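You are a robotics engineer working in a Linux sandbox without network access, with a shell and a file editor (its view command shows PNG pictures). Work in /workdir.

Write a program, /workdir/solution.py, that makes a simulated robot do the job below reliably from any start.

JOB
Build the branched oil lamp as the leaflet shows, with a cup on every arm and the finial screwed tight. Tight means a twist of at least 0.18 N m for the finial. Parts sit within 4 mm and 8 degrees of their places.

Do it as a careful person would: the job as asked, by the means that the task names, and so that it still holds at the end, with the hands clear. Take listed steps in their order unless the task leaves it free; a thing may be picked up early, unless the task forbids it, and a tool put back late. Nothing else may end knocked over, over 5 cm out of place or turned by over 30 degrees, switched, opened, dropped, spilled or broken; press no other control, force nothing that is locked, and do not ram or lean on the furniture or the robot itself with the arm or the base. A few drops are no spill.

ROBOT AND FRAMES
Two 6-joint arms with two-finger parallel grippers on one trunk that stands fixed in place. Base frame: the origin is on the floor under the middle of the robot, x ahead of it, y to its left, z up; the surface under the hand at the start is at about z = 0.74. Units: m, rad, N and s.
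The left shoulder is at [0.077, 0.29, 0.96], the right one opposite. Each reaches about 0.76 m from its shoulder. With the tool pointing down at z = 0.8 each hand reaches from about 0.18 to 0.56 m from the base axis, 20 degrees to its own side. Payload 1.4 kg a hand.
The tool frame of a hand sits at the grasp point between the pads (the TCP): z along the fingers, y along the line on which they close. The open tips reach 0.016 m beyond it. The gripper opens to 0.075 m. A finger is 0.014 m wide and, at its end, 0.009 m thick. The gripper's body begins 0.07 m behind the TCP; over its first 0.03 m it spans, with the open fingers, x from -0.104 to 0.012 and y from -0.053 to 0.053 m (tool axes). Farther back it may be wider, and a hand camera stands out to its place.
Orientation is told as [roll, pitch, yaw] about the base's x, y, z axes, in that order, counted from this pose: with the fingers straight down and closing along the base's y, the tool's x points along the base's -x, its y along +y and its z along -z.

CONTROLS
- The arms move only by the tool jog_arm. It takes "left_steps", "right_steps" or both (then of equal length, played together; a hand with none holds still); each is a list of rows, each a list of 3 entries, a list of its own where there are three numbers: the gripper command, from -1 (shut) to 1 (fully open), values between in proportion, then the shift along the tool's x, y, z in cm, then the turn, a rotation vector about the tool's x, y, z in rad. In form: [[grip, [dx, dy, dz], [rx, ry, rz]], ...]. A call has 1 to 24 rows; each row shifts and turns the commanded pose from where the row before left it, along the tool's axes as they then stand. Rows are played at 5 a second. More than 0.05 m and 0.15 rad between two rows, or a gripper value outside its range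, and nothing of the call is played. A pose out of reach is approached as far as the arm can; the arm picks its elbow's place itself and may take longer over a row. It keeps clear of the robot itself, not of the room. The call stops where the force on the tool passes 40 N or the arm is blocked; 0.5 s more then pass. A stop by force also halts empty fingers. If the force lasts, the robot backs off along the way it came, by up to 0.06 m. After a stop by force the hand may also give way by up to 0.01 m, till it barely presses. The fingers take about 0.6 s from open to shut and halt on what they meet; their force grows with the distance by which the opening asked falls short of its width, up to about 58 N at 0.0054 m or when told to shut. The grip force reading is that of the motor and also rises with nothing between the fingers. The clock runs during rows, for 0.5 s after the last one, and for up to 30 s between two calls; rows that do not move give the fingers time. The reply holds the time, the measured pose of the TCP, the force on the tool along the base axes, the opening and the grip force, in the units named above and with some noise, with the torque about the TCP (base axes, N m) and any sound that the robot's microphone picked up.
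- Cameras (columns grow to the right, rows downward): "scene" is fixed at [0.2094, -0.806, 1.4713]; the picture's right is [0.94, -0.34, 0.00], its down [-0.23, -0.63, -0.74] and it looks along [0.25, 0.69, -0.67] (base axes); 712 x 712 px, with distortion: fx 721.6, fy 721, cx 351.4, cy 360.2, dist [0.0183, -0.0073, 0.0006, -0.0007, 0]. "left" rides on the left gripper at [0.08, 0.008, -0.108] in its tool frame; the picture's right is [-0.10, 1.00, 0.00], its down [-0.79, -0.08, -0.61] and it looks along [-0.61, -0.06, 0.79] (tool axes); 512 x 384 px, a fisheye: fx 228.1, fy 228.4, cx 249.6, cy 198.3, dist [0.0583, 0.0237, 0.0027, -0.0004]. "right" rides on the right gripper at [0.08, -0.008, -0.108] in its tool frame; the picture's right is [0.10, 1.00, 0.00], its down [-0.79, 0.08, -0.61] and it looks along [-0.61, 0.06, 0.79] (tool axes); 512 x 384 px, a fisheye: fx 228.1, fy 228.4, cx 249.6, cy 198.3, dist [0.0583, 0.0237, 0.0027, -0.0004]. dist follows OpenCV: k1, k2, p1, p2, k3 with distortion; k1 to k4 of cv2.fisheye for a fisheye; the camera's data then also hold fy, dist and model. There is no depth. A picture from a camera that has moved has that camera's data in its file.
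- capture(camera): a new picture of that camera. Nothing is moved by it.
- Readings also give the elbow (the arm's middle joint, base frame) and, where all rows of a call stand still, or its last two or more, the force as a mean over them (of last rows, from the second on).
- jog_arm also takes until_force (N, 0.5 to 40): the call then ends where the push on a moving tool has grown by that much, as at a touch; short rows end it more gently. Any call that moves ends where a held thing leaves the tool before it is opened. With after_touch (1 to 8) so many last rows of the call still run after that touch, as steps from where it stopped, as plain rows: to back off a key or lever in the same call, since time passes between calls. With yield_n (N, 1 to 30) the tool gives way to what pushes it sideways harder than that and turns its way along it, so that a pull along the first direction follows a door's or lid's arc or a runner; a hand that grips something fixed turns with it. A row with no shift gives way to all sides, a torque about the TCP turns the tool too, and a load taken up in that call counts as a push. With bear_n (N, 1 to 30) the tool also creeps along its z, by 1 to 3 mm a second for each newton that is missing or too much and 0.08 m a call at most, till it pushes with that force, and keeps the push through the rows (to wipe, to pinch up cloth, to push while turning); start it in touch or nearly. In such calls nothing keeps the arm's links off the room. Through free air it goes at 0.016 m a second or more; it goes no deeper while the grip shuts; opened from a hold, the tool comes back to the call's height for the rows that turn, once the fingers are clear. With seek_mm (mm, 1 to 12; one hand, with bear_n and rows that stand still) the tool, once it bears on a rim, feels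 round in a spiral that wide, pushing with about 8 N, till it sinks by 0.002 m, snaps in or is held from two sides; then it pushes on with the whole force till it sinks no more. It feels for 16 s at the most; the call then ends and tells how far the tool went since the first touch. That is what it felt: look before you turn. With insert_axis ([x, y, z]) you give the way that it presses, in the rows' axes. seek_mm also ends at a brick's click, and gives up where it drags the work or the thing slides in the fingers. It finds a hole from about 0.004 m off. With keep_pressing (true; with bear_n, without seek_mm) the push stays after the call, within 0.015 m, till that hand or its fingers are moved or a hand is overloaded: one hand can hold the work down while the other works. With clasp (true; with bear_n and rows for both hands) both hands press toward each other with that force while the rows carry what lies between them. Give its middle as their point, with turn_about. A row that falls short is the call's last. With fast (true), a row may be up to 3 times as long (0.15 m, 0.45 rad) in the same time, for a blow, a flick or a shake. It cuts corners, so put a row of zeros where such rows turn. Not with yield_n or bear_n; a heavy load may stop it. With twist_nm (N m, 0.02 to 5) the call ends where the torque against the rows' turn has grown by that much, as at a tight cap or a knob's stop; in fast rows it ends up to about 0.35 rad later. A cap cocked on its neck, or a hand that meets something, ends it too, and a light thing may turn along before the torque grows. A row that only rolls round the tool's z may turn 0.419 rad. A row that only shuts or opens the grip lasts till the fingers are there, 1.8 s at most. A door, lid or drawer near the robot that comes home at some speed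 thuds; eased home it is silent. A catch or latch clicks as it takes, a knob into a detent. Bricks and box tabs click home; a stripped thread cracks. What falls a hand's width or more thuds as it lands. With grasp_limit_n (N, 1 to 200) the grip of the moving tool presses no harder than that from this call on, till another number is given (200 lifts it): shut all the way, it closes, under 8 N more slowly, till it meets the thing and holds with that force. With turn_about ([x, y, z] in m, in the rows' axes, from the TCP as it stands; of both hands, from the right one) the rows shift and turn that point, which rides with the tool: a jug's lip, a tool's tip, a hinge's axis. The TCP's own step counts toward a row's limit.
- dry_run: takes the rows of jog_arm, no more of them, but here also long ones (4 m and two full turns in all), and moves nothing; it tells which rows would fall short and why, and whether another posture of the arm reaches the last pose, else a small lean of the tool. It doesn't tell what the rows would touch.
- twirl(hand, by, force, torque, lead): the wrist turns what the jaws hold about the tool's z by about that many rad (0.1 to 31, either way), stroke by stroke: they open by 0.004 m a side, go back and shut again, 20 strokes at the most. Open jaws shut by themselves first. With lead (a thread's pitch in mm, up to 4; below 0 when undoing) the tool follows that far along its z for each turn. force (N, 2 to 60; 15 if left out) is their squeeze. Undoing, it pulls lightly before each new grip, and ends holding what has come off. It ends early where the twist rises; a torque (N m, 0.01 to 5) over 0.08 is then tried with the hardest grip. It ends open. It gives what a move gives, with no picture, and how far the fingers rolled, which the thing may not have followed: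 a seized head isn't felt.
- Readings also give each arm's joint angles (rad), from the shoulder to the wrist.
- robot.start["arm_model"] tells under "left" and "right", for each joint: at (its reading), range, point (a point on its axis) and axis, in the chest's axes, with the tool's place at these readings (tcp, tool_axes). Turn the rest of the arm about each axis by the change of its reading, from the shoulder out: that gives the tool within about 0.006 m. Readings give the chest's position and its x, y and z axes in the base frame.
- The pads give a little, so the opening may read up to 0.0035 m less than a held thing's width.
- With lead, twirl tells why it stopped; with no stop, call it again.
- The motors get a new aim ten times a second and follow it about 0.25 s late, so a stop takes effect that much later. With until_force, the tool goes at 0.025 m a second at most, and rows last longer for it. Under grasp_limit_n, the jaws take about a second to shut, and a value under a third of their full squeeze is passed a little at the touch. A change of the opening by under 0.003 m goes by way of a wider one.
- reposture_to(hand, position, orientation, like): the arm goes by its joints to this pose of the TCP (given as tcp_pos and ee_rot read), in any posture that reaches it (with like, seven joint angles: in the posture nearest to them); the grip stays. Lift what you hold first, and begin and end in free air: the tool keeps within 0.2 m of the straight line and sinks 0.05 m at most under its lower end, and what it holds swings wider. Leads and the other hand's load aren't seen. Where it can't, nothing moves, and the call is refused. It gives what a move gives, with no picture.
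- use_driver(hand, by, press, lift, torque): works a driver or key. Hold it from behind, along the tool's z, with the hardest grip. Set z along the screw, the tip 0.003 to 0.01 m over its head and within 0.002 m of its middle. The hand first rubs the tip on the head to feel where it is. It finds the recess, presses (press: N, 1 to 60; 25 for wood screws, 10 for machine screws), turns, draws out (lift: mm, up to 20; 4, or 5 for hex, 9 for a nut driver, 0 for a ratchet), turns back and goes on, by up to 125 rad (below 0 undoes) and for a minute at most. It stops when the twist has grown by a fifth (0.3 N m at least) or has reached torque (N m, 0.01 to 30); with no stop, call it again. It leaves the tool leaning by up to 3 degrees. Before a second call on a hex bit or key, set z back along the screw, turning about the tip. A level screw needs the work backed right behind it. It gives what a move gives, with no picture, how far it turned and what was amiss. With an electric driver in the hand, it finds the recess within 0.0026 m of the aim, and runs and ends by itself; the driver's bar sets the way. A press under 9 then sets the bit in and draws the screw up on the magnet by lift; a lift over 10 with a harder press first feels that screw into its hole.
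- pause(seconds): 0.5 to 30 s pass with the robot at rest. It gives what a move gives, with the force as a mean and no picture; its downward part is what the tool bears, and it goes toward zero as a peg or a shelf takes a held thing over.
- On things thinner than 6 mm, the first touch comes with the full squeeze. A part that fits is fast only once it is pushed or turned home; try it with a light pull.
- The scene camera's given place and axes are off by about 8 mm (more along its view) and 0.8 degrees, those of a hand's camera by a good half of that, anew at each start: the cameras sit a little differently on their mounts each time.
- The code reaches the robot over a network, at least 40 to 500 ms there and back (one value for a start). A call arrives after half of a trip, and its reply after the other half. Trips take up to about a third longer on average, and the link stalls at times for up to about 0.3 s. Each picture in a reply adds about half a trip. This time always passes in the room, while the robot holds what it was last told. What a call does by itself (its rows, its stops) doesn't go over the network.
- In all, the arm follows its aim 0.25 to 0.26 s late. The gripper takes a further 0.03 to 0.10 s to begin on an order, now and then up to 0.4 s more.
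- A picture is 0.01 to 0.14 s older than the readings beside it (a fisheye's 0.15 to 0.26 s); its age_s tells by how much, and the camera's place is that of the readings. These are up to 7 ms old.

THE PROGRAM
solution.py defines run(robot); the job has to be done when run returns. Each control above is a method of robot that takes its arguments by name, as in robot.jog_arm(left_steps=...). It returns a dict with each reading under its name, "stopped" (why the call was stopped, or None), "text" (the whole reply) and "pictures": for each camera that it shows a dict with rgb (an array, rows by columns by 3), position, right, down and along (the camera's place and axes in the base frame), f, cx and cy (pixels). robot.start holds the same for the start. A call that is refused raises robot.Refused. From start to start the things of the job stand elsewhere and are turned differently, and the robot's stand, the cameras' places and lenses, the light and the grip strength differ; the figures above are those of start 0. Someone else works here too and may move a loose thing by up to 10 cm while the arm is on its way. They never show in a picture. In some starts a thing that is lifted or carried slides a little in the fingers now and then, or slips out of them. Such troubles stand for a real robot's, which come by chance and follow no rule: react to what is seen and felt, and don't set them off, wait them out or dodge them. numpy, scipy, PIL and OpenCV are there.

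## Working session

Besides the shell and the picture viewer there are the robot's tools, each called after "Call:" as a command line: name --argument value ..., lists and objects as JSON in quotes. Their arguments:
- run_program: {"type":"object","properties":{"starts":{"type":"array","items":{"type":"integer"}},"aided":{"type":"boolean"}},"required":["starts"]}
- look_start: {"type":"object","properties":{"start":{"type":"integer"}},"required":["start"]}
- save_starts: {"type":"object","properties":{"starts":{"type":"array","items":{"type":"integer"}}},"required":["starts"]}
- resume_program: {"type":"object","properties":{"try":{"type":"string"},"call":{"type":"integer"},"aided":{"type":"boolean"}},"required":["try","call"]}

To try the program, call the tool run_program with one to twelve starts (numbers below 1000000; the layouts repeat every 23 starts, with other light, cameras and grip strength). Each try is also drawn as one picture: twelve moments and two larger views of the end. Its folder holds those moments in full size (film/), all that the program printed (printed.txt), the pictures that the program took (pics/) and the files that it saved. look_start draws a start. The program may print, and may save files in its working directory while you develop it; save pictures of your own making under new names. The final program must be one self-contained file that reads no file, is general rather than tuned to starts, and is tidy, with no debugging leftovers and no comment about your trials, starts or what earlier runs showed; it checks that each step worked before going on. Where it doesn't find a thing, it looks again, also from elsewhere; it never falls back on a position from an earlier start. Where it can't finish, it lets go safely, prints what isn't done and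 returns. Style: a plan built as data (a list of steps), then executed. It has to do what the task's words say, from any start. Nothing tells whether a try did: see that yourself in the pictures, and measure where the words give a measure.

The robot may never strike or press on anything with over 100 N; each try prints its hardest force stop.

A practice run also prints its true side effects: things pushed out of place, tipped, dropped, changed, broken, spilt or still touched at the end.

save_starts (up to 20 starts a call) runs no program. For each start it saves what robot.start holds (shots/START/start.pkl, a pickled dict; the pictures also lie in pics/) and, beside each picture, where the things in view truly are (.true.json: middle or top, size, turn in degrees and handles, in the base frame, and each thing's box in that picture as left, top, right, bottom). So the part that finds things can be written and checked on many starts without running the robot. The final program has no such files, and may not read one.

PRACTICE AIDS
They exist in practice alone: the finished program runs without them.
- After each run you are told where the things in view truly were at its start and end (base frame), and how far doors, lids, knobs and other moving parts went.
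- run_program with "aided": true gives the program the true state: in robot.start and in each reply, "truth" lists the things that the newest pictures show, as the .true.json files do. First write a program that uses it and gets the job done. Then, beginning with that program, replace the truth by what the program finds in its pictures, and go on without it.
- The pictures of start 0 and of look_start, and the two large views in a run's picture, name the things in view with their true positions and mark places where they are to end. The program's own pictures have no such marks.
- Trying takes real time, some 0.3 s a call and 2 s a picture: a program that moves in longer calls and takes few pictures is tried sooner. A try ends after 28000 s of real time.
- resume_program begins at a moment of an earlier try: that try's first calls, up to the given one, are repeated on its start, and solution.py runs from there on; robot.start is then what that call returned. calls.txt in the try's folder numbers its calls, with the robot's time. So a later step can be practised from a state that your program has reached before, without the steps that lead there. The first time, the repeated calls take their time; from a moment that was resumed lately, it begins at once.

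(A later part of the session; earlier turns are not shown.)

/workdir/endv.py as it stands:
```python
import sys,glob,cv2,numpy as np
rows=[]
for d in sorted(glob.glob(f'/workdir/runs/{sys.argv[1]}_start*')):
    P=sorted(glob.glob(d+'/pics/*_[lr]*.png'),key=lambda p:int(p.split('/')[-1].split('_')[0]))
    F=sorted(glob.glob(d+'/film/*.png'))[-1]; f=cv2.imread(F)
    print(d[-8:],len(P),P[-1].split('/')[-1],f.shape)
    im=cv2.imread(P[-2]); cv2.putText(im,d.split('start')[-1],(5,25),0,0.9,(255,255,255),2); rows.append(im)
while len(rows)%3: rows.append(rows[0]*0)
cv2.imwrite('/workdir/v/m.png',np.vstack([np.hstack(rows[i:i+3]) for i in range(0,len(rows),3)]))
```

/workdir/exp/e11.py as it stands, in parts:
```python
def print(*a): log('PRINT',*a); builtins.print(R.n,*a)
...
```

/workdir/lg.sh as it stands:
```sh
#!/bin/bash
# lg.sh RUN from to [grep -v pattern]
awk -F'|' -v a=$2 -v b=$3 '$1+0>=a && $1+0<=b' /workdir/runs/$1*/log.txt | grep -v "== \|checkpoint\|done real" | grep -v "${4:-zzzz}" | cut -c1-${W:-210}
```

View /workdir/v/m.png

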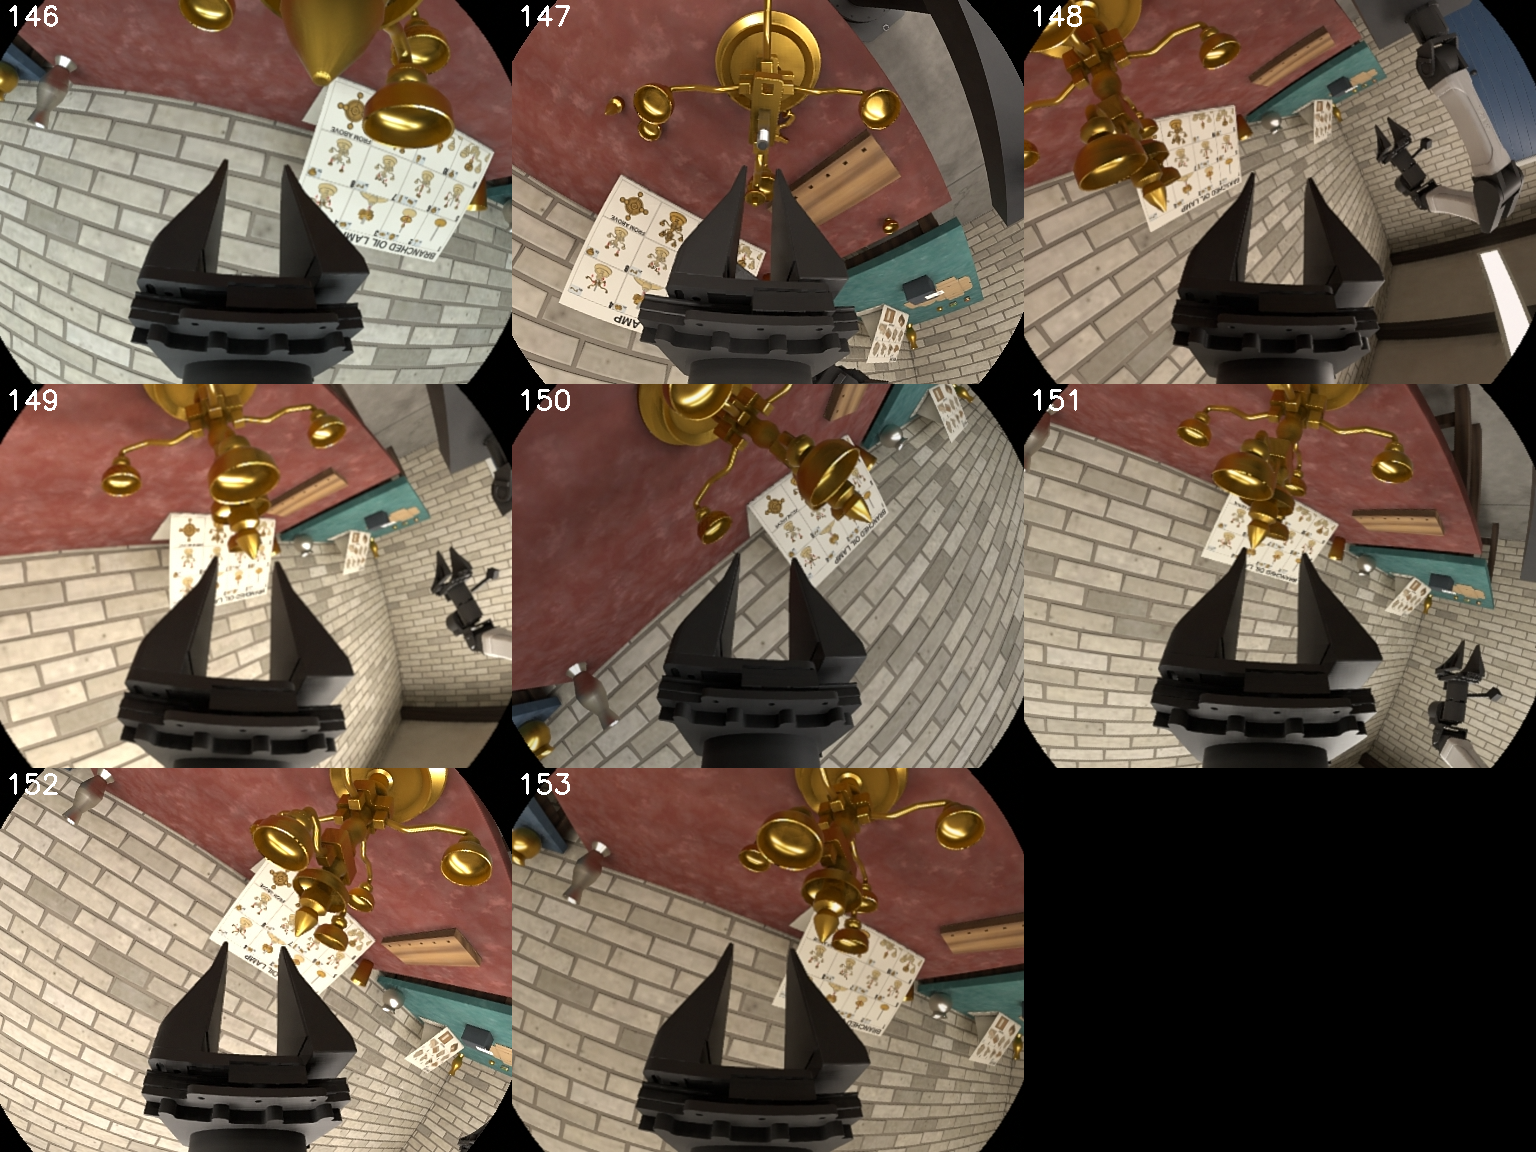

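```bash
cd /workdir && grep -a "  tighten " runs/033_start153/log.txt | tail -12 | cut -c1-150
```

```text
1163|2885   tighten 0.550 0.515 off [ 1.03  0.35 -0.06] F [-0.7 -0.8 -0.2] T [0.06 0.18 0.27] 0.25 w 26.3
1164|2886   tighten 0.600 0.564 off [ 1.35  0.31 -0.14] F [1.8 1.6 1. ] T [-0.1   0.07  0.25] 0.25 w 25.9
1165|2887   tighten 0.650 0.622 off [ 1.09 -0.   -0.02] F [3.8 2.6 2.6] T [0.08 0.1  0.22] 0.20 w 25.7
1166|2888   tighten 0.700 0.684 off [ 1.07 -0.64  0.31] F [9.2 4.9 3.7] T [-0.02  0.15  0.26] 0.25 w 25.4
1167|2889   tighten 0.750 0.725 off [ 1.03 -0.25 -0.17] F [-2.4 -2.   0.3] T [ 0.12 -0.04  0.21] 0.20 w 25.3
1168|2890   tighten 0.800 0.768 off [ 1.07 -0.15 -0.06] F [ 1.3  0.6 -0.1] T [-0.01  0.05  0.24] 0.24 w 25.6
1169|2891   tighten 0.850 0.815 off [ 0.81 -0.35  0.07] F [2.3 1.1 1.1] T [-0.09  0.13  0.24] 0.24 w 25.3
1170|2892   tighten 0.900 0.850 off [ 0.86 -0.46 -0.02] F [1.2 1.5 1.2] T [-0.05  0.01  0.37] 0.37 w 25.3
1171|2893   tighten 0.950 0.911 off [ 0.76 -0.57 -0.09] F [-1.6 -1.  -2.3] T [0.12 0.02 0.3 ] 0.28 w 24.9
1172|2894   tighten 1.000 0.951 off [ 1.11 -0.35 -0.08] F [-2.3 -2.4  0.2] T [ 0.21 -0.07  0.35] 0.32 w 24.9
1173|2896   tighten 1.050 0.997 off [ 1.33 -0.35  0.15] F [3.1 3.1 0.3] T [-0.01  0.12  0.42] 0.41 w 25.1
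1174|2897   tighten 1.100 1.044 off [ 1.66 -0.33 -0.14] F [-1.7 -1.   0.6] T [0.24 0.02 0.45] 0.41 w 25.1
```

Call:
run_program --starts '[154,155,156,157,158,159,160,161]'

```text
start 154: the program ran to its end; ended at 3097 s after 1296 calls; force stops 0; side effects: none; picture: runs/034_start154/film.png
truly, at the start (base frame, m): lamp foot middle [0.491, -0.166, 0.849], turned -84.0 degrees; drip dish middle [0.554, -0.471, 0.751], turned 178.0 degrees; short baluster middle [0.526, -0.689, 0.755], turned -53.0 degrees; cross hub middle [0.375, -0.566, 0.749], turned -56.0 degrees; long lamp arm middle [0.345, -0.201, 0.747], turned -81.0 degrees; oil cup middle [0.525, -0.026, 0.754], turned 84.0 degrees; long lamp arm middle [0.489, 0.249, 0.769], turned 73.0 degrees; oil cup middle [0.33, -0.019, 0.754], turned 174.0 degrees; long lamp arm middle [0.403, 0.076, 0.747], turned -149.0 degrees; oil cup middle [0.696, -0.163, 0.754], turned 54.0 degrees; long lamp arm middle [0.668, 0.277, 0.747], turned -12.0 degrees; oil cup middle [0.609, -0.181, 0.754], turned -171.0 degrees; tall baluster middle [0.523, -0.336, 0.77], turned -40.0 degrees; straight hub middle [0.674, -0.465, 0.749], turned 11.0 degrees; short lamp arm middle [0.643, 0.012, 0.747], turned 102.0 degrees; oil cup middle [0.66, -0.076, 0.754], turned -131.0 degrees
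truly, at the end (base frame, m): lamp foot middle [0.387, -0.106, 0.849], turned -42.0 degrees; drip dish middle [0.388, -0.105, 0.775], turned -29.0 degrees; short baluster middle [0.388, -0.105, 0.801], turned 13.0 degrees; cross hub middle [0.387, -0.106, 0.825], turned 49.0 degrees; long lamp arm middle [0.43, -0.056, 0.841], turned 49.0 degrees; oil cup middle [0.306, -0.035, 0.87], turned 167.0 degrees; long lamp arm middle [0.337, -0.063, 0.841], turned 139.0 degrees; oil cup middle [0.336, -0.154, 0.949], turned 144.0 degrees; long lamp arm middle [0.437, -0.149, 0.841], turned -41.0 degrees; oil cup middle [0.439, -0.057, 0.949], turned 82.0 degrees; long lamp arm middle [0.344, -0.155, 0.841], turned -131.0 degrees; oil cup middle [0.469, -0.177, 0.87], turned -141.0 degrees; tall baluster middle [0.388, -0.105, 0.864], turned 55.0 degrees; straight hub middle [0.387, -0.106, 0.903], turned 44.0 degrees; short lamp arm middle [0.353, -0.138, 0.92], turned -136.0 degrees; oil cup middle [0.458, -0.024, 0.87], turned -113.0 degrees
146 mount dish 1 of 1: the dish is not where it was
1296 undone [] 0

start 155: the program ran to its end; ended at 3628 s after 1332 calls; force stops 0; side effects: none; picture: runs/034_start155/film.png
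truly, at the start (base frame, m): lamp foot middle [0.436, -0.21, 0.849], turned 88.0 degrees; drip dish middle [0.499, -0.391, 0.751], turned -125.0 degrees; short baluster middle [0.63, -0.241, 0.755], turned -95.0 degrees; cross hub middle [0.513, -0.574, 0.749], turned 117.0 degrees; long lamp arm middle [0.34, 0.38, 0.747], turned -107.0 degrees; oil cup middle [0.515, 0.092, 0.754], turned 168.0 degrees; long lamp arm middle [0.248, 0.062, 0.74], turned -12.0 degrees; oil cup middle [0.275, -0.073, 0.754], turned -47.0 degrees; long lamp arm middle [0.647, 0.205, 0.748], turned 118.0 degrees; oil cup middle [0.426, -0.015, 0.754], turned 29.0 degrees; long lamp arm middle [0.659, 0.056, 0.747], turned -92.0 degrees; oil cup middle [0.361, 0.113, 0.754], turned -62.0 degrees; tall baluster middle [0.377, -0.343, 0.77], turned -159.0 degrees; straight hub middle [0.298, -0.547, 0.749], turned 140.0 degrees; short lamp arm middle [0.584, -0.115, 0.747], turned 55.0 degrees; oil cup middle [0.584, 0.111, 0.754], turned 164.0 degrees
truly, at the end (base frame, m): lamp foot middle [0.35, -0.109, 0.849], turned 128.0 degrees; drip dish middle [0.351, -0.109, 0.775], turned -172.0 degrees; short baluster middle [0.35, -0.109, 0.801], turned -77.0 degrees; cross hub middle [0.35, -0.109, 0.825], turned -141.0 degrees; long lamp arm middle [0.392, -0.16, 0.841], turned -51.0 degrees; oil cup middle [0.434, -0.041, 0.87], turned 162.0 degrees; long lamp arm middle [0.401, -0.067, 0.841], turned 39.0 degrees; oil cup middle [0.419, -0.192, 0.87], turned -110.0 degrees; long lamp arm middle [0.309, -0.058, 0.841], turned 129.0 degrees; oil cup middle [0.405, -0.064, 0.949], turned 5.0 degrees; long lamp arm middle [0.299, -0.151, 0.841], turned -141.0 degrees; oil cup middle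 [0.282, -0.026, 0.87], turned -118.0 degrees; tall baluster middle [0.351, -0.109, 0.864], turned -66.0 degrees; straight hub middle [0.35, -0.109, 0.903], turned -140.0 degrees; short lamp arm middle [0.386, -0.079, 0.92], turned 40.0 degrees; oil cup middle [0.296, -0.155, 0.949], turned 160.0 degrees
258 mount long arm 1 of 4: the long arm is not where it was
703 mount tall baluster 1 of 1: the tall baluster slipped out of the fingers
1033 mount cup 5 of 6: the cup slipped out of the fingers
1332 undone [] 0

start 156: the program ran to its end; ended at 3415 s after 1298 calls; force stops 0; side effects: none; picture: runs/034_start156/film.png
truly, at the start (base frame, m): lamp foot middle [0.49, 0.01, 0.849], turned -90.0 degrees; drip dish middle [0.568, -0.17, 0.751], turned -85.0 degrees; short baluster middle [0.344, -0.309, 0.755], turned 135.0 degrees; cross hub middle [0.463, -0.317, 0.749], turned 112.0 degrees; long lamp arm middle [0.473, 0.515, 0.753], turned 180.0 degrees; oil cup middle [0.395, 0.135, 0.754], turned -163.0 degrees; long lamp arm middle [0.44, 0.253, 0.753], turned 167.0 degrees; oil cup middle [0.347, 0.281, 0.754], turned 174.0 degrees; long lamp arm middle [0.47, 0.39, 0.769], turned 90.0 degrees; oil cup middle [0.626, 0.196, 0.754], turned 137.0 degrees; long lamp arm middle [0.658, 0.458, 0.747], turned -98.0 degrees; oil cup middle [0.665, -0.025, 0.754], turned 174.0 degrees; tall baluster middle [0.438, -0.439, 0.77], turned -28.0 degrees; straight hub middle [0.442, -0.107, 0.749], turned 160.0 degrees; short lamp arm middle [0.496, 0.158, 0.747], turned -52.0 degrees; oil cup middle [0.323, 0.168, 0.754], turned 25.0 degrees
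truly, at the end (base frame, m): lamp foot middle [0.369, -0.111, 0.849], turned -128.0 degrees; drip dish middle [0.37, -0.11, 0.775], turned -36.0 degrees; short baluster middle [0.37, -0.111, 0.801], turned -162.0 degrees; cross hub middle [0.369, -0.111, 0.825], turned 144.0 degrees; long lamp arm middle [0.317, -0.072, 0.841], turned 144.0 degrees; oil cup middle [0.282, -0.047, 0.87], turned -174.0 degrees; long lamp arm middle [0.422, -0.15, 0.841], turned -36.0 degrees; oil cup middle [0.305, -0.197, 0.87], turned 57.0 degrees; long lamp arm middle [0.408, -0.058, 0.841], turned 54.0 degrees; oil cup middle [0.413, -0.055, 0.949], turned 102.0 degrees; long lamp arm middle [0.33, -0.164, 0.841], turned -126.0 degrees; tall baluster middle [0.37, -0.111, 0.864], turned -40.0 degrees; straight hub middle [0.37, -0.111, 0.903], turned -128.0 degrees; short lamp arm middle [0.399, -0.074, 0.92], turned 52.0 degrees; oil cup middle [0.433, -0.024, 0.87], turned -48.0 degrees; short lamp arm middle [0.34, -0.148, 0.92], turned -128.0 degrees
166 mount short baluster 1 of 1: the short baluster is not where it was
515 mount long arm 4 of 4: the long arm slipped out of the fingers
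1093 mount finial 1 of 1: the finial slipped out of the fingers
1298 undone [] 0

start 157: the program ran to its end; ended at 3050 s after 1293 calls; force stops 3, the hardest at 40 N; side effects: none; picture: runs/034_start157/film.png
truly, at the start (base frame, m): lamp foot middle [0.555, -0.211, 0.849], turned -72.0 degrees; drip dish middle [0.605, -0.407, 0.751], turned 34.0 degrees; short baluster middle [0.273, -0.45, 0.755], turned 156.0 degrees; cross hub middle [0.433, -0.504, 0.749], turned 80.0 degrees; long lamp arm middle [0.445, -0.032, 0.747], turned -59.0 degrees; oil cup middle [0.355, -0.018, 0.754], turned -171.0 degrees; long lamp arm middle [0.253, 0.013, 0.747], turned 116.0 degrees; oil cup middle [0.553, -0.042, 0.754], turned -178.0 degrees; long lamp arm middle [0.331, 0.15, 0.748], turned 130.0 degrees; oil cup middle [0.413, -0.166, 0.754], turned 113.0 degrees; long lamp arm middle [0.562, 0.328, 0.766], turned 172.0 degrees; oil cup middle [0.432, 0.133, 0.754], turned 17.0 degrees; tall baluster middle [0.313, -0.219, 0.77], turned 135.0 degrees; straight hub middle [0.295, -0.306, 0.749], turned -127.0 degrees; short lamp arm middle [0.615, 0.174, 0.747], turned -65.0 degrees; oil cup middle [0.4, -0.246, 0.754], turned 142.0 degrees
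truly, at the end (base frame, m): lamp foot middle [0.357, -0.117, 0.849], turned -48.0 degrees; drip dish middle [0.357, -0.116, 0.775], turned 64.0 degrees; short baluster middle [0.357, -0.116, 0.801], turned 172.0 degrees; cross hub middle [0.357, -0.116, 0.825], turned -46.0 degrees; long lamp arm middle [0.31, -0.162, 0.841], turned -136.0 degrees; oil cup middle [0.41, -0.07, 0.949], turned -161.0 degrees; long lamp arm middle [0.404, -0.071, 0.841], turned 44.0 degrees; oil cup middle [0.433, -0.193, 0.87], turned 159.0 degrees; long lamp arm middle [0.403, -0.163, 0.841], turned -46.0 degrees; oil cup middle [0.282, -0.039, 0.87], turned 167.0 degrees; long lamp arm middle [0.311, -0.069, 0.841], turned 134.0 degrees; oil cup middle [0.434, -0.041, 0.87], turned 25.0 degrees; tall baluster middle [0.357, -0.117, 0.864], turned 82.0 degrees; straight hub middle [0.357, -0.117, 0.903], turned -139.0 degrees; short lamp arm middle [0.322, -0.148, 0.92], turned -139.0 degrees; oil cup middle [0.305, -0.163, 0.949], turned 152.0 degrees
872 mount short arm 2 of 2: the fingers did not close on the short arm as they should
894 mount short arm 2 of 2: the fingers did not close on the short arm as they should
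1293 undone [] 0

start 158: the program ran to its end; ended at 2795 s after 1202 calls; force stops 0; side effects: none; picture: runs/034_start158/film.png
truly, at the start (base frame, m): lamp foot middle [0.483, 0.083, 0.849], turned -87.0 degrees; drip dish middle [0.685, -0.121, 0.751], turned -50.0 degrees; short baluster middle [0.528, -0.111, 0.755], turned -94.0 degrees; cross hub middle [0.503, -0.202, 0.749], turned -100.0 degrees; long lamp arm middle [0.513, 0.388, 0.747], turned -172.0 degrees; oil cup middle [0.585, 0.211, 0.754], turned 100.0 degrees; long lamp arm middle [0.348, 0.16, 0.747], turned -91.0 degrees; oil cup middle [0.455, 0.206, 0.754], turned -33.0 degrees; long lamp arm middle [0.644, 0.364, 0.753], turned -6.0 degrees; oil cup middle [0.615, 0.053, 0.754], turned -107.0 degrees; long lamp arm middle [0.702, 0.191, 0.747], turned -83.0 degrees; oil cup middle [0.625, 0.132, 0.754], turned 138.0 degrees; tall baluster middle [0.465, -0.095, 0.77], turned 34.0 degrees; straight hub middle [0.636, -0.337, 0.749], turned 21.0 degrees; short lamp arm middle [0.479, 0.559, 0.747], turned 10.0 degrees; oil cup middle [0.599, 0.293, 0.754], turned 0.0 degrees
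truly, at the end (base frame, m): lamp foot middle [0.371, -0.103, 0.849], turned -125.0 degrees; drip dish middle [0.37, -0.103, 0.775], turned -39.0 degrees; short baluster middle [0.372, -0.102, 0.801], turned -128.0 degrees; cross hub middle [0.371, -0.103, 0.825], turned -124.0 degrees; long lamp arm middle [0.408, -0.048, 0.841], turned 56.0 degrees; oil cup middle [0.461, -0.163, 0.87], turned 72.0 degrees; long lamp arm middle [0.426, -0.14, 0.841], turned -34.0 degrees; oil cup middle [0.282, -0.043, 0.87], turned -74.0 degrees; long lamp arm middle [0.335, -0.157, 0.841], turned -124.0 degrees; oil cup middle [0.432, -0.014, 0.87], turned -127.0 degrees; long lamp arm middle [0.317, -0.066, 0.841], turned 146.0 degrees; oil cup middle [0.311, -0.192, 0.87], turned 106.0 degrees; tall baluster middle [0.372, -0.103, 0.864], turned 84.0 degrees; straight hub middle [0.371, -0.103, 0.903], turned 53.0 degrees; short lamp arm middle [0.342, -0.14, 0.92], turned -127.0 degrees; oil cup middle [0.328, -0.159, 0.949], turned -42.0 degrees
399 mount long arm 3 of 4: the long arm slipped out of the fingers
995 mount finial 1 of 1: the finial slipped out of the fingers
1202 undone [] 0

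start 159: the program ran to its end; ended at 3044 s after 1133 calls; force stops 0; side effects: none; picture: runs/034_start159/film.png
truly, at the start (base frame, m): lamp foot middle [0.47, -0.091, 0.849], turned 3.0 degrees; drip dish middle [0.637, -0.108, 0.751], turned 96.0 degrees; short baluster middle [0.624, -0.253, 0.755], turned -16.0 degrees; cross hub middle [0.405, -0.251, 0.749], turned -83.0 degrees; long lamp arm middle [0.525, 0.155, 0.747], turned -147.0 degrees; oil cup middle [0.395, 0.041, 0.754], turned -167.0 degrees; long lamp arm middle [0.416, 0.134, 0.747], turned -76.0 degrees; oil cup middle [0.391, 0.407, 0.754], turned -88.0 degrees; long lamp arm middle [0.643, 0.282, 0.748], turned 128.0 degrees; oil cup middle [0.526, 0.026, 0.754], turned -88.0 degrees; long lamp arm middle [0.607, 0.468, 0.769], turned 94.0 degrees; oil cup middle [0.514, 0.317, 0.754], turned 49.0 degrees; tall baluster middle [0.384, -0.391, 0.77], turned 101.0 degrees; straight hub middle [0.493, -0.389, 0.749], turned -170.0 degrees; short lamp arm middle [0.401, 0.239, 0.747], turned -8.0 degrees; oil cup middle [0.53, 0.245, 0.754], turned -168.0 degrees
truly, at the end (base frame, m): lamp foot middle [0.369, -0.103, 0.849], turned -38.0 degrees; drip dish middle [0.37, -0.103, 0.775], turned 101.0 degrees; short baluster middle [0.37, -0.103, 0.801], turned -36.0 degrees; cross hub middle [0.369, -0.103, 0.825], turned -39.0 degrees; long lamp arm middle [0.41, -0.052, 0.841], turned 51.0 degrees; oil cup middle [0.302, -0.187, 0.87], turned 167.0 degrees; long lamp arm middle [0.42, -0.145, 0.841], turned -39.0 degrees; oil cup middle [0.325, -0.159, 0.949], turned -118.0 degrees; long lamp arm middle [0.318, -0.062, 0.841], turned 141.0 degrees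; oil cup middle [0.285, -0.036, 0.87], turned -105.0 degrees; long lamp arm middle [0.328, -0.155, 0.841], turned -129.0 degrees; oil cup middle [0.413, -0.048, 0.949], turned 4.0 degrees; tall baluster middle [0.37, -0.103, 0.864], turned 140.0 degrees; straight hub middle [0.369, -0.103, 0.903], turned -128.0 degrees; short lamp arm middle [0.398, -0.066, 0.92], turned 52.0 degrees; oil cup middle [0.453, -0.171, 0.87], turned 88.0 degrees
1133 undone [] 0

start 160: the program ran to its end; ended at 2976 s after 1245 calls; force stops 0; side effects: none; picture: runs/034_start160/film.png
truly, at the start (base frame, m): lamp foot middle [0.34, -0.14, 0.849], turned -90.0 degrees; drip dish middle [0.535, -0.304, 0.751], turned -24.0 degrees; short baluster middle [0.476, -0.133, 0.755], turned 83.0 degrees; cross hub middle [0.212, -0.166, 0.749], turned 65.0 degrees; long lamp arm middle [0.477, 0.187, 0.747], turned 60.0 degrees; oil cup middle [0.548, 0.008, 0.754], turned 43.0 degrees; long lamp arm middle [0.198, 0.183, 0.747], turned 117.0 degrees; oil cup middle [0.341, 0.006, 0.754], turned 1.0 degrees; long lamp arm middle [0.452, 0.081, 0.748], turned 162.0 degrees; oil cup middle [0.308, 0.071, 0.754], turned -5.0 degrees; long lamp arm middle [0.36, 0.24, 0.769], turned 90.0 degrees; oil cup middle [0.198, 0.028, 0.754], turned -17.0 degrees; tall baluster middle [0.491, -0.452, 0.77], turned 17.0 degrees; straight hub middle [0.434, -0.503, 0.749], turned -115.0 degrees; short lamp arm middle [0.241, 0.367, 0.747], turned 25.0 degrees; oil cup middle [0.535, -0.161, 0.754], turned -93.0 degrees
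truly, at the end (base frame, m): lamp foot middle [0.343, -0.117, 0.849], turned -55.0 degrees; drip dish middle [0.343, -0.118, 0.775], turned 23.0 degrees; short baluster middle [0.343, -0.117, 0.801], turned 101.0 degrees; cross hub middle [0.343, -0.117, 0.825], turned 124.0 degrees; long lamp arm middle [0.38, -0.172, 0.841], turned -56.0 degrees; oil cup middle [0.402, -0.078, 0.949], turned 46.0 degrees; long lamp arm middle [0.289, -0.154, 0.841], turned -146.0 degrees; oil cup middle [0.433, -0.057, 0.87], turned -34.0 degrees; long lamp arm middle [0.306, -0.063, 0.841], turned 124.0 degrees; oil cup middle [0.254, -0.178, 0.87], turned -29.0 degrees; long lamp arm middle [0.398, -0.081, 0.841], turned 34.0 degrees; oil cup middle [0.285, -0.157, 0.949], turned -126.0 degrees; tall baluster middle [0.343, -0.117, 0.864], turned 115.0 degrees; straight hub middle [0.343, -0.117, 0.903], turned 34.0 degrees; short lamp arm middle [0.304, -0.144, 0.92], turned -146.0 degrees; oil cup middle [0.404, -0.206, 0.87], turned -140.0 degrees
1245 undone [] 0

start 161: the program ran to its end; ended at 3171 s after 1336 calls; force stops 0; side effects: none; picture: runs/034_start161/film.png
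truly, at the start (base frame, m): lamp foot middle [0.49, -0.04, 0.849], turned -90.0 degrees; drip dish middle [0.699, -0.294, 0.751], turned 126.0 degrees; short baluster middle [0.441, -0.484, 0.755], turned -53.0 degrees; cross hub middle [0.481, -0.2, 0.749], turned -50.0 degrees; long lamp arm middle [0.521, 0.146, 0.747], turned -10.0 degrees; oil cup middle [0.377, -0.016, 0.754], turned -92.0 degrees; long lamp arm middle [0.684, 0.34, 0.747], turned 108.0 degrees; oil cup middle [0.461, 0.231, 0.754], turned -161.0 degrees; long lamp arm middle [0.677, 0.215, 0.748], turned 133.0 degrees; oil cup middle [0.642, -0.082, 0.754], turned -145.0 degrees; long lamp arm middle [0.336, 0.092, 0.747], turned -26.0 degrees; oil cup middle [0.668, 0.058, 0.754], turned -154.0 degrees; tall baluster middle [0.416, -0.326, 0.77], turned 58.0 degrees; straight hub middle [0.362, -0.164, 0.749], turned -88.0 degrees; short lamp arm middle [0.542, 0.384, 0.766], turned -89.0 degrees; oil cup middle [0.668, 0.141, 0.754], turned 155.0 degrees
truly, at the end (base frame, m): lamp foot middle [0.371, -0.106, 0.849], turned -134.0 degrees; drip dish middle [0.371, -0.106, 0.775], turned -168.0 degrees; short baluster middle [0.371, -0.106, 0.801], turned 6.0 degrees; cross hub middle [0.371, -0.106, 0.825], turned 136.0 degrees; long lamp arm middle [0.417, -0.059, 0.841], turned 46.0 degrees; oil cup middle [0.322, -0.157, 0.949], turned -132.0 degrees; long lamp arm middle [0.325, -0.153, 0.841], turned -134.0 degrees; oil cup middle [0.294, -0.031, 0.87], turned -160.0 degrees; long lamp arm middle [0.324, -0.06, 0.841], turned 136.0 degrees; oil cup middle [0.448, -0.181, 0.87], turned -153.0 degrees; long lamp arm middle [0.417, -0.152, 0.841], turned -44.0 degrees; oil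 cup middle [0.295, -0.182, 0.87], turned 157.0 degrees; tall baluster middle [0.371, -0.106, 0.864], turned 72.0 degrees; straight hub middle [0.371, -0.106, 0.903], turned -134.0 degrees; short lamp arm middle [0.338, -0.14, 0.92], turned -134.0 degrees; oil cup middle [0.446, -0.03, 0.87], turned 140.0 degrees
871 mount short arm 2 of 2: the fingers did not close on the short arm as they should
1111 mount bowl 1 of 1: the bowl is not where it was
1336 undone [] 0
```

```bash
cd /workdir; python3 - <<'E'
import cv2,numpy as np,glob
ims=[]
for d in sorted(glob.glob('runs/034_start*')):
    f=sorted(glob.glob(d+'/film/*'))
    f=[x for x in f if 'scene' in x or True]
    im=cv2.imread(f[-1]); 
    if d.endswith('154'): print(f[-4:],im.shape)
    big=cv2.imread(d+'/film.png')
    ims.append((d[-3:],f))
E
ls runs/034_start154/film runs/034_start154; for s in 154 155 156 157 158 159 160 161; do grep -a "  tighten " runs/034_start$s/log.txt | tail -2 | awk '{printf "%s ", $(NF-2)}'; grep -ac "SOUND" runs/034_start$s/log.txt; done; grep -a "STOP\|SOUND" runs/034_start157/log.txt | cut -c1-160; W=200 ./lg.sh 034_start157 850 930 "plan_" | cut -c1-200
```

```text
['runs/034_start154/film/08_1567s.png', 'runs/034_start154/film/09_1937s.png', 'runs/034_start154/film/10_2650s.png', 'runs/034_start154/film/11_3097s.png'] (400, 640, 3)
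runs/034_start154:
calls.txt
ck_146.pkl
ck_boot.pkl
film
film.png
log.txt
moves.pkl
ov
pics
printed.txt
solution.py
views
views.pkl

runs/034_start154/film:
00_0s.png
01_50s.png
02_174s.png
03_275s.png
04_432s.png
05_667s.png
06_1028s.png
07_1270s.png
08_1567s.png
09_1937s.png
10_2650s.png
11_3097s.png
0.36 0.42 0
0.36 0.41 0
0.36 0.36 0
0.47 0.43 0
0.39 0.44 0
0.41 0.46 1
0.36 0.45 0
0.46 0.35 0
203|434    STOP jog_arm stopped in row 7 (left hand): the force on the tool passed its limit a
204|435    STOP jog_arm stopped in row 6 (left hand): the force on the tool passed its limit a
205|437    STOP jog_arm stopped in row 6 (left hand): the force on the tool passed its limit a
1264|2998    STOP jog_arm stopped in row 14 (right hand): the torque grew by the amount asked; t
851|1891    settle [0.5 0.1 2.6] [-0.2 -1.3 -1.2] [ 0.8 -0.1 -1.3] [-0.5  0.1 -0.1]
852|1892   tap [0. 0.] [-0.12 -0.13 -7.52]
853|1897    glide [ 0.4 -0.4  4.3] F [0. 1. 1.] w 11.1
853|1897   pushed 1.34250154160942
855|1897   fit short arm [-0.2  1.  -0.2  0.   0.   0.3] l=0.49 s=0.64/29,0.50/70 | straight hub [-0.  -0.3 -0.   0.   0.   0.2] l=0.46 s=0.80/84,0.62/70 loc [0, 0]
855|1897   plugged [ 1.09  0.19  1.24 -0.18 -0.4   0.1 ]
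855|1897   end [ 1.09  0.19  1.24 -0.18 -0.4   0.1 ]
856|1898    glide [-0.9  1.4  0.6] F [ 6.  3. -0.] w 11.1
858|1901    glide [ 0.7 -1.8  3.1] F [-1. -1. -2.] w 18.2
860|1901   fit short arm [ 0.2  0.3 -0.1 -0.1 -0.   0.1] l=0.69 s=0.70/124,0.72/157 loc [0, 0]
860|1901   sits [ 0.11 -0.05  0.27 -1.04  2.27 -0.71]
860|1901  > pick left short arm[620. 179. 747.] grasp pinch [23.  3.  9.] z [ 0.   -0.75 -0.66] d 12.0
865|1922   fit short arm [ 0.   0.1 -0.   0.2 -0.1  0.2] l=0.82 s=0.75/164 loc [1]
866|1926    settle [1.2 1.  0.6]
867|1926   fit short arm [ 0.2  0.  -0.  -0.1 -0.3 -0.2] l=0.81 s=0.70/162 loc [1]
868|1931    settle [ 0.5 -0.3  0.2]
869|1933    glide [-1.6  0.8  1.9] F [-1. -0.  2.] w 73.7
870|1936   width 17.5 of 57.6
872|1939    glide [-0.3  0.1 -2. ] F [ 3. -1. -1.] w 73.6
872|1939 PRINT mount short arm 2 of 2: the fingers did not close on the short arm as they should
883|1961  search 5 found [('short arm', [614.0, 157.0, 747.0], 0.82)] missing {}
883|1961  > pick left short arm[614. 157. 747.] grasp pinch [23.  3.  9.] z [ 0.   -0.77 -0.63] d 12.6
887|1974   fit short arm [ 0.  -0.1 -0.  -0.1 -0.6  0.1] l=0.79 s=0.69/166 loc [1]
888|1979    settle [-0.8  0.2 -0.7]
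889|1979   fit short arm [-0.1  0.   0.   0.2  0.3  0.3] l=0.77 s=0.65/160 loc [1]
890|1983    settle [ 0.6  0.4 -0.5]
891|1985    glide [-0.8 -0.2  2. ] F [1. 1. 2.] w 73.6
892|1988   width 16.3 of 57.6
894|1992    glide [ 0.7 -0.6 -0.5] F [ 3. -0. -1.] w 73.3
894|1992 PRINT mount short arm 2 of 2: the fingers did not close on the short arm as they should
904|2009  search 5 found [('short arm', [598.0, 138.0, 747.0], 0.84)] missing {}
904|2009  > pick left short arm[598. 138. 747.] grasp pinch [23.  2.  9.] z [ 0.   -0.82 -0.57] d 12.6
908|2028   fit short arm [ 0.1 -0.  -0.   0.  -0.4  0.2] l=0.79 s=0.73/169 loc [1]
909|2032    settle [0.4 0.5 0.5]
910|2032   fit short arm [ 0.  -0.   0.  -0.3 -0.6  0.3] l=0.77 s=0.68/168 loc [1]
915|2052    settle [ 1.6 -0.4  1.5] [-2.   1.2 -2.2] [ 1.4 -1.1  0.5] [ 1.7 -0.4  2.4] [-0.4  0.6 -1.7]
916|2053    glide [-1.4 -0.2  1.8] F [-1.  1.  3.] w 73.3
917|2055   width 54.9 of 57.6
918|2057    glide [0.8 0.2 0.7] F [ 0. -0. -1.] w 54.9
919|2057   fit short arm [-0.5  0.2  0.3 -0.2  0.1 -0.3] l=0.83 s=0.75/132 loc [1]
919|2057  > put_down left
921|2064   fit short arm [ 0.1 -0.1 -0.1 -0.1 -0.2  0.1] l=0.79 s=0.70/139 loc [1]
922|2069    settle [-0.2  1.2 -1.5]
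923|2070    glide [-1.6  0.8  1.3] F [ 2. -1.  2.] w 54.9
924|2071    glide [-0.4  0.7 -0. ] F [ 0. -0. -1.] w 54.9
926|2073    glide [-0.5  1.9  0.8] F [ 6. -3. -2.] w 65.3
927|2073   fit short arm [ 0.  -0.  -0.1  0.9  0.4 -0. ] l=0.83 s=0.78/193 loc [1]
927|2073  > pick right short arm[424. 145. 747.] grasp pinch [49. -0. 26.] z [-0.16 -0.99 -0.06] d 11.5
```

```bash
cd /workdir && W=200 ./lg.sh 034_start157 188 215 "plan_" | cut -c1-220; cat > ends.py <<'E'
import cv2,numpy as np,glob,sys
ims=[]
for d in sorted(glob.glob(f'/workdir/runs/{sys.argv[1]}_start*')):
    im=cv2.imread(sorted(glob.glob(d+'/film/*'))[-1])[90:290,215:365]
    im=cv2.resize(im,None,fx=2.56,fy=2.56,interpolation=cv2.INTER_CUBIC); cv2.putText(im,d[-3:],(5,22),0,0.8,(255,255,255),2); ims.append(im)
while len(ims)%4: ims.append(ims[0]*0)
cv2.imwrite('/workdir/v/a.png',np.vstack([np.hstack(ims[i:i+4]) for i in range(0,len(ims),4)]))
E
python3 ends.py 034; python3 endv.py 034 >/dev/null; grep -a SOUND runs/034_start159/log.txt; sed -n 200,208p runs/034_start157/calls.txt | cut -c1-250
```

```text
188|401    glide [-0.4  0.4  1.3] F [0. 2. 2.] w 5.8
189|402    glide [-0.7  0.2 -1.6] F [ 2.  1. -1.] w 5.8
191|405    glide [0.8 0.8 0.1] F [-12.  -1.  -1.] w 13.7
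192|405   fit long arm [-0.   0.1 -0.1 -1.  -0.4  0.2] l=0.80 s=0.72/133 loc [1]
192|405  > slide left grasp pinch [ 0.  0. 50.] z [-0.89  0.   -0.46] d 8.8
197|418   fit foot [ 0.4 -0.2 -0.1 -0.  -0.   0. ] l=0.31 s=0.60/262 loc [1]
197|418   fit foot [ 0.4  0.8 -0.  -0.1  0.  -0.2] l=0.28 s=0.52/262 | rod [ 0.6  1.2 -0.  -0.2  0.1 -0.2] l=0.01 s=0.43/102 loc [1]
198|422    settle [-0.4  0.7 -1.7]
199|422   fit foot [ 0.2 -0.1 -0.   0.  -0.  -0. ] l=0.29 s=0.74/257 loc [1]
199|422   fit foot [ 0.3  0.6 -0.   0.1 -0.   0.1] l=0.29 s=0.73/257 | rod [ 0.3  0.6 -0.   0.  -0.   0.1] l=0.01 s=0.46/102 loc [1]
201|431    settle [-1.   0.2 -0.9] [-0.6 -0.8  0.4]
202|432   width 10.9 of 9.0
203|434    STOP jog_arm stopped in row 7 (left hand): the force on the tool passed its limit a
203|434   slid [-99.33  50.22 189.9  -12.84  -0.85  -6.79] [-11.   13.5   1.6] 0.0109
204|435    STOP jog_arm stopped in row 6 (left hand): the force on the tool passed its limit a
204|435   slid [-98.58  49.45 187.8  -12.36  -0.81  -6.43] [-7.8  9.5  0.8] 0.0109
205|437    STOP jog_arm stopped in row 6 (left hand): the force on the tool passed its limit a
205|437   slid [-96.22  47.79 183.08 -11.63  -1.81  -5.74] [-9.1 11.2  1.9] 0.0109
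206|438    glide [0.5 0.5 0. ] F [-3.  4.  2.] w 10.9
208|444    glide [ 5.2 -3.6  8.9] F [-0. -1.  0.] w 20.2
211|451    glide [ 5.  -1.   4.4] F [ 2. -3. -1.] w 20.0
214|458    glide [ 3.7 -3.1  9. ] F [-1.  1.  0.] w 19.6
215|460   felt [-1.82 -1.32 -1.56] [11.1 10.9 11.4] 43.5 [0.06 0.03 0.09]
118|314    SOUND ['heard: thud']
200 426.8 s jog_arm
201 430.6 s jog_arm
202 431.8 s jog_arm
203 433.6 s jog_arm
204 435.4 s jog_arm
205 437.1 s jog_arm
206 438.1 s jog_arm
207 439.4 s jog_arm
208 443.6 s jog_arm
```

View /workdir/v/a.png

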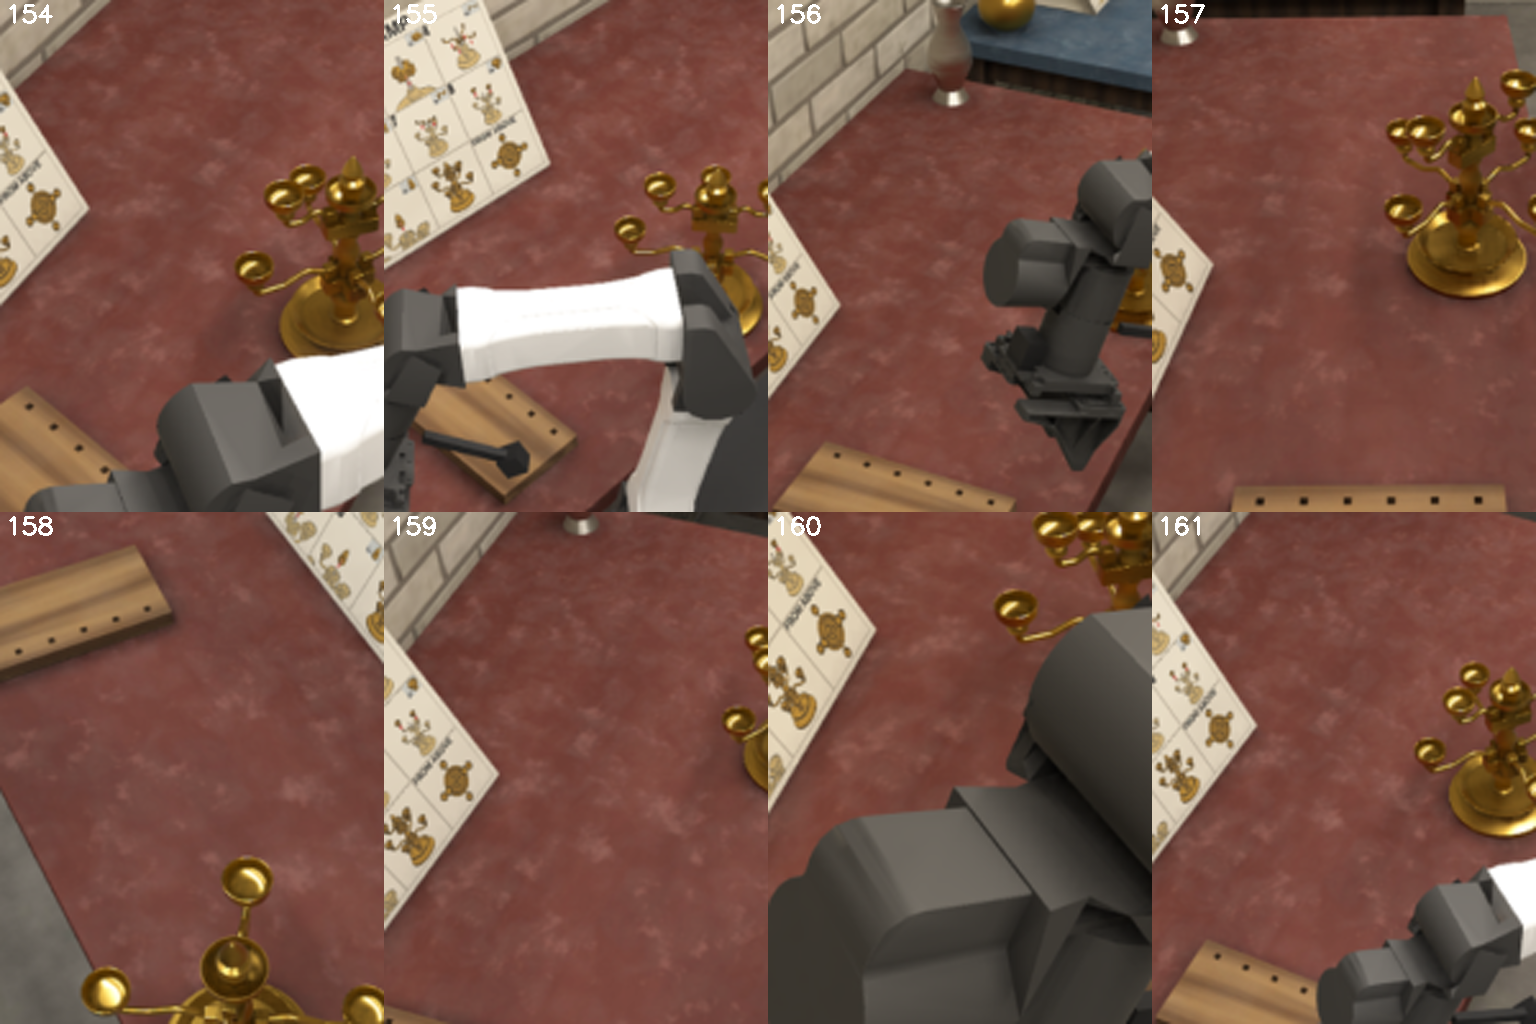

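```bash
cd /workdir && cat > ends.py <<'E'
import cv2,numpy as np,glob,sys,json
ims=[]
for d in sorted(glob.glob(f'/workdir/runs/{sys.argv[1]}_start*')):
    im=cv2.imread(sorted(glob.glob(d+'/film/*'))[-1])
    im=im[:,120:520]; cv2.putText(im,d[-3:],(5,22),0,0.8,(255,255,255),2); ims.append(im)
while len(ims)%4: ims.append(ims[0]*0)
cv2.imwrite('/workdir/v/a.png',np.vstack([np.hstack(ims[i:i+4]) for i in range(0,len(ims),4)]))
E
python3 ends.py 034; cat endv.py
```

```text
import sys,glob,cv2,numpy as np
rows=[]
for d in sorted(glob.glob(f'/workdir/runs/{sys.argv[1]}_start*')):
    P=sorted(glob.glob(d+'/pics/*_[lr]*.png'),key=lambda p:int(p.split('/')[-1].split('_')[0]))
    F=sorted(glob.glob(d+'/film/*.png'))[-1]; f=cv2.imread(F)
    print(d[-8:],len(P),P[-1].split('/')[-1],f.shape)
    im=cv2.imread(P[-2]); cv2.putText(im,d.split('start')[-1],(5,25),0,0.9,(255,255,255),2); rows.append(im)
while len(rows)%3: rows.append(rows[0]*0)
cv2.imwrite('/workdir/v/m.png',np.vstack([np.hstack(rows[i:i+3]) for i in range(0,len(rows),3)]))
```

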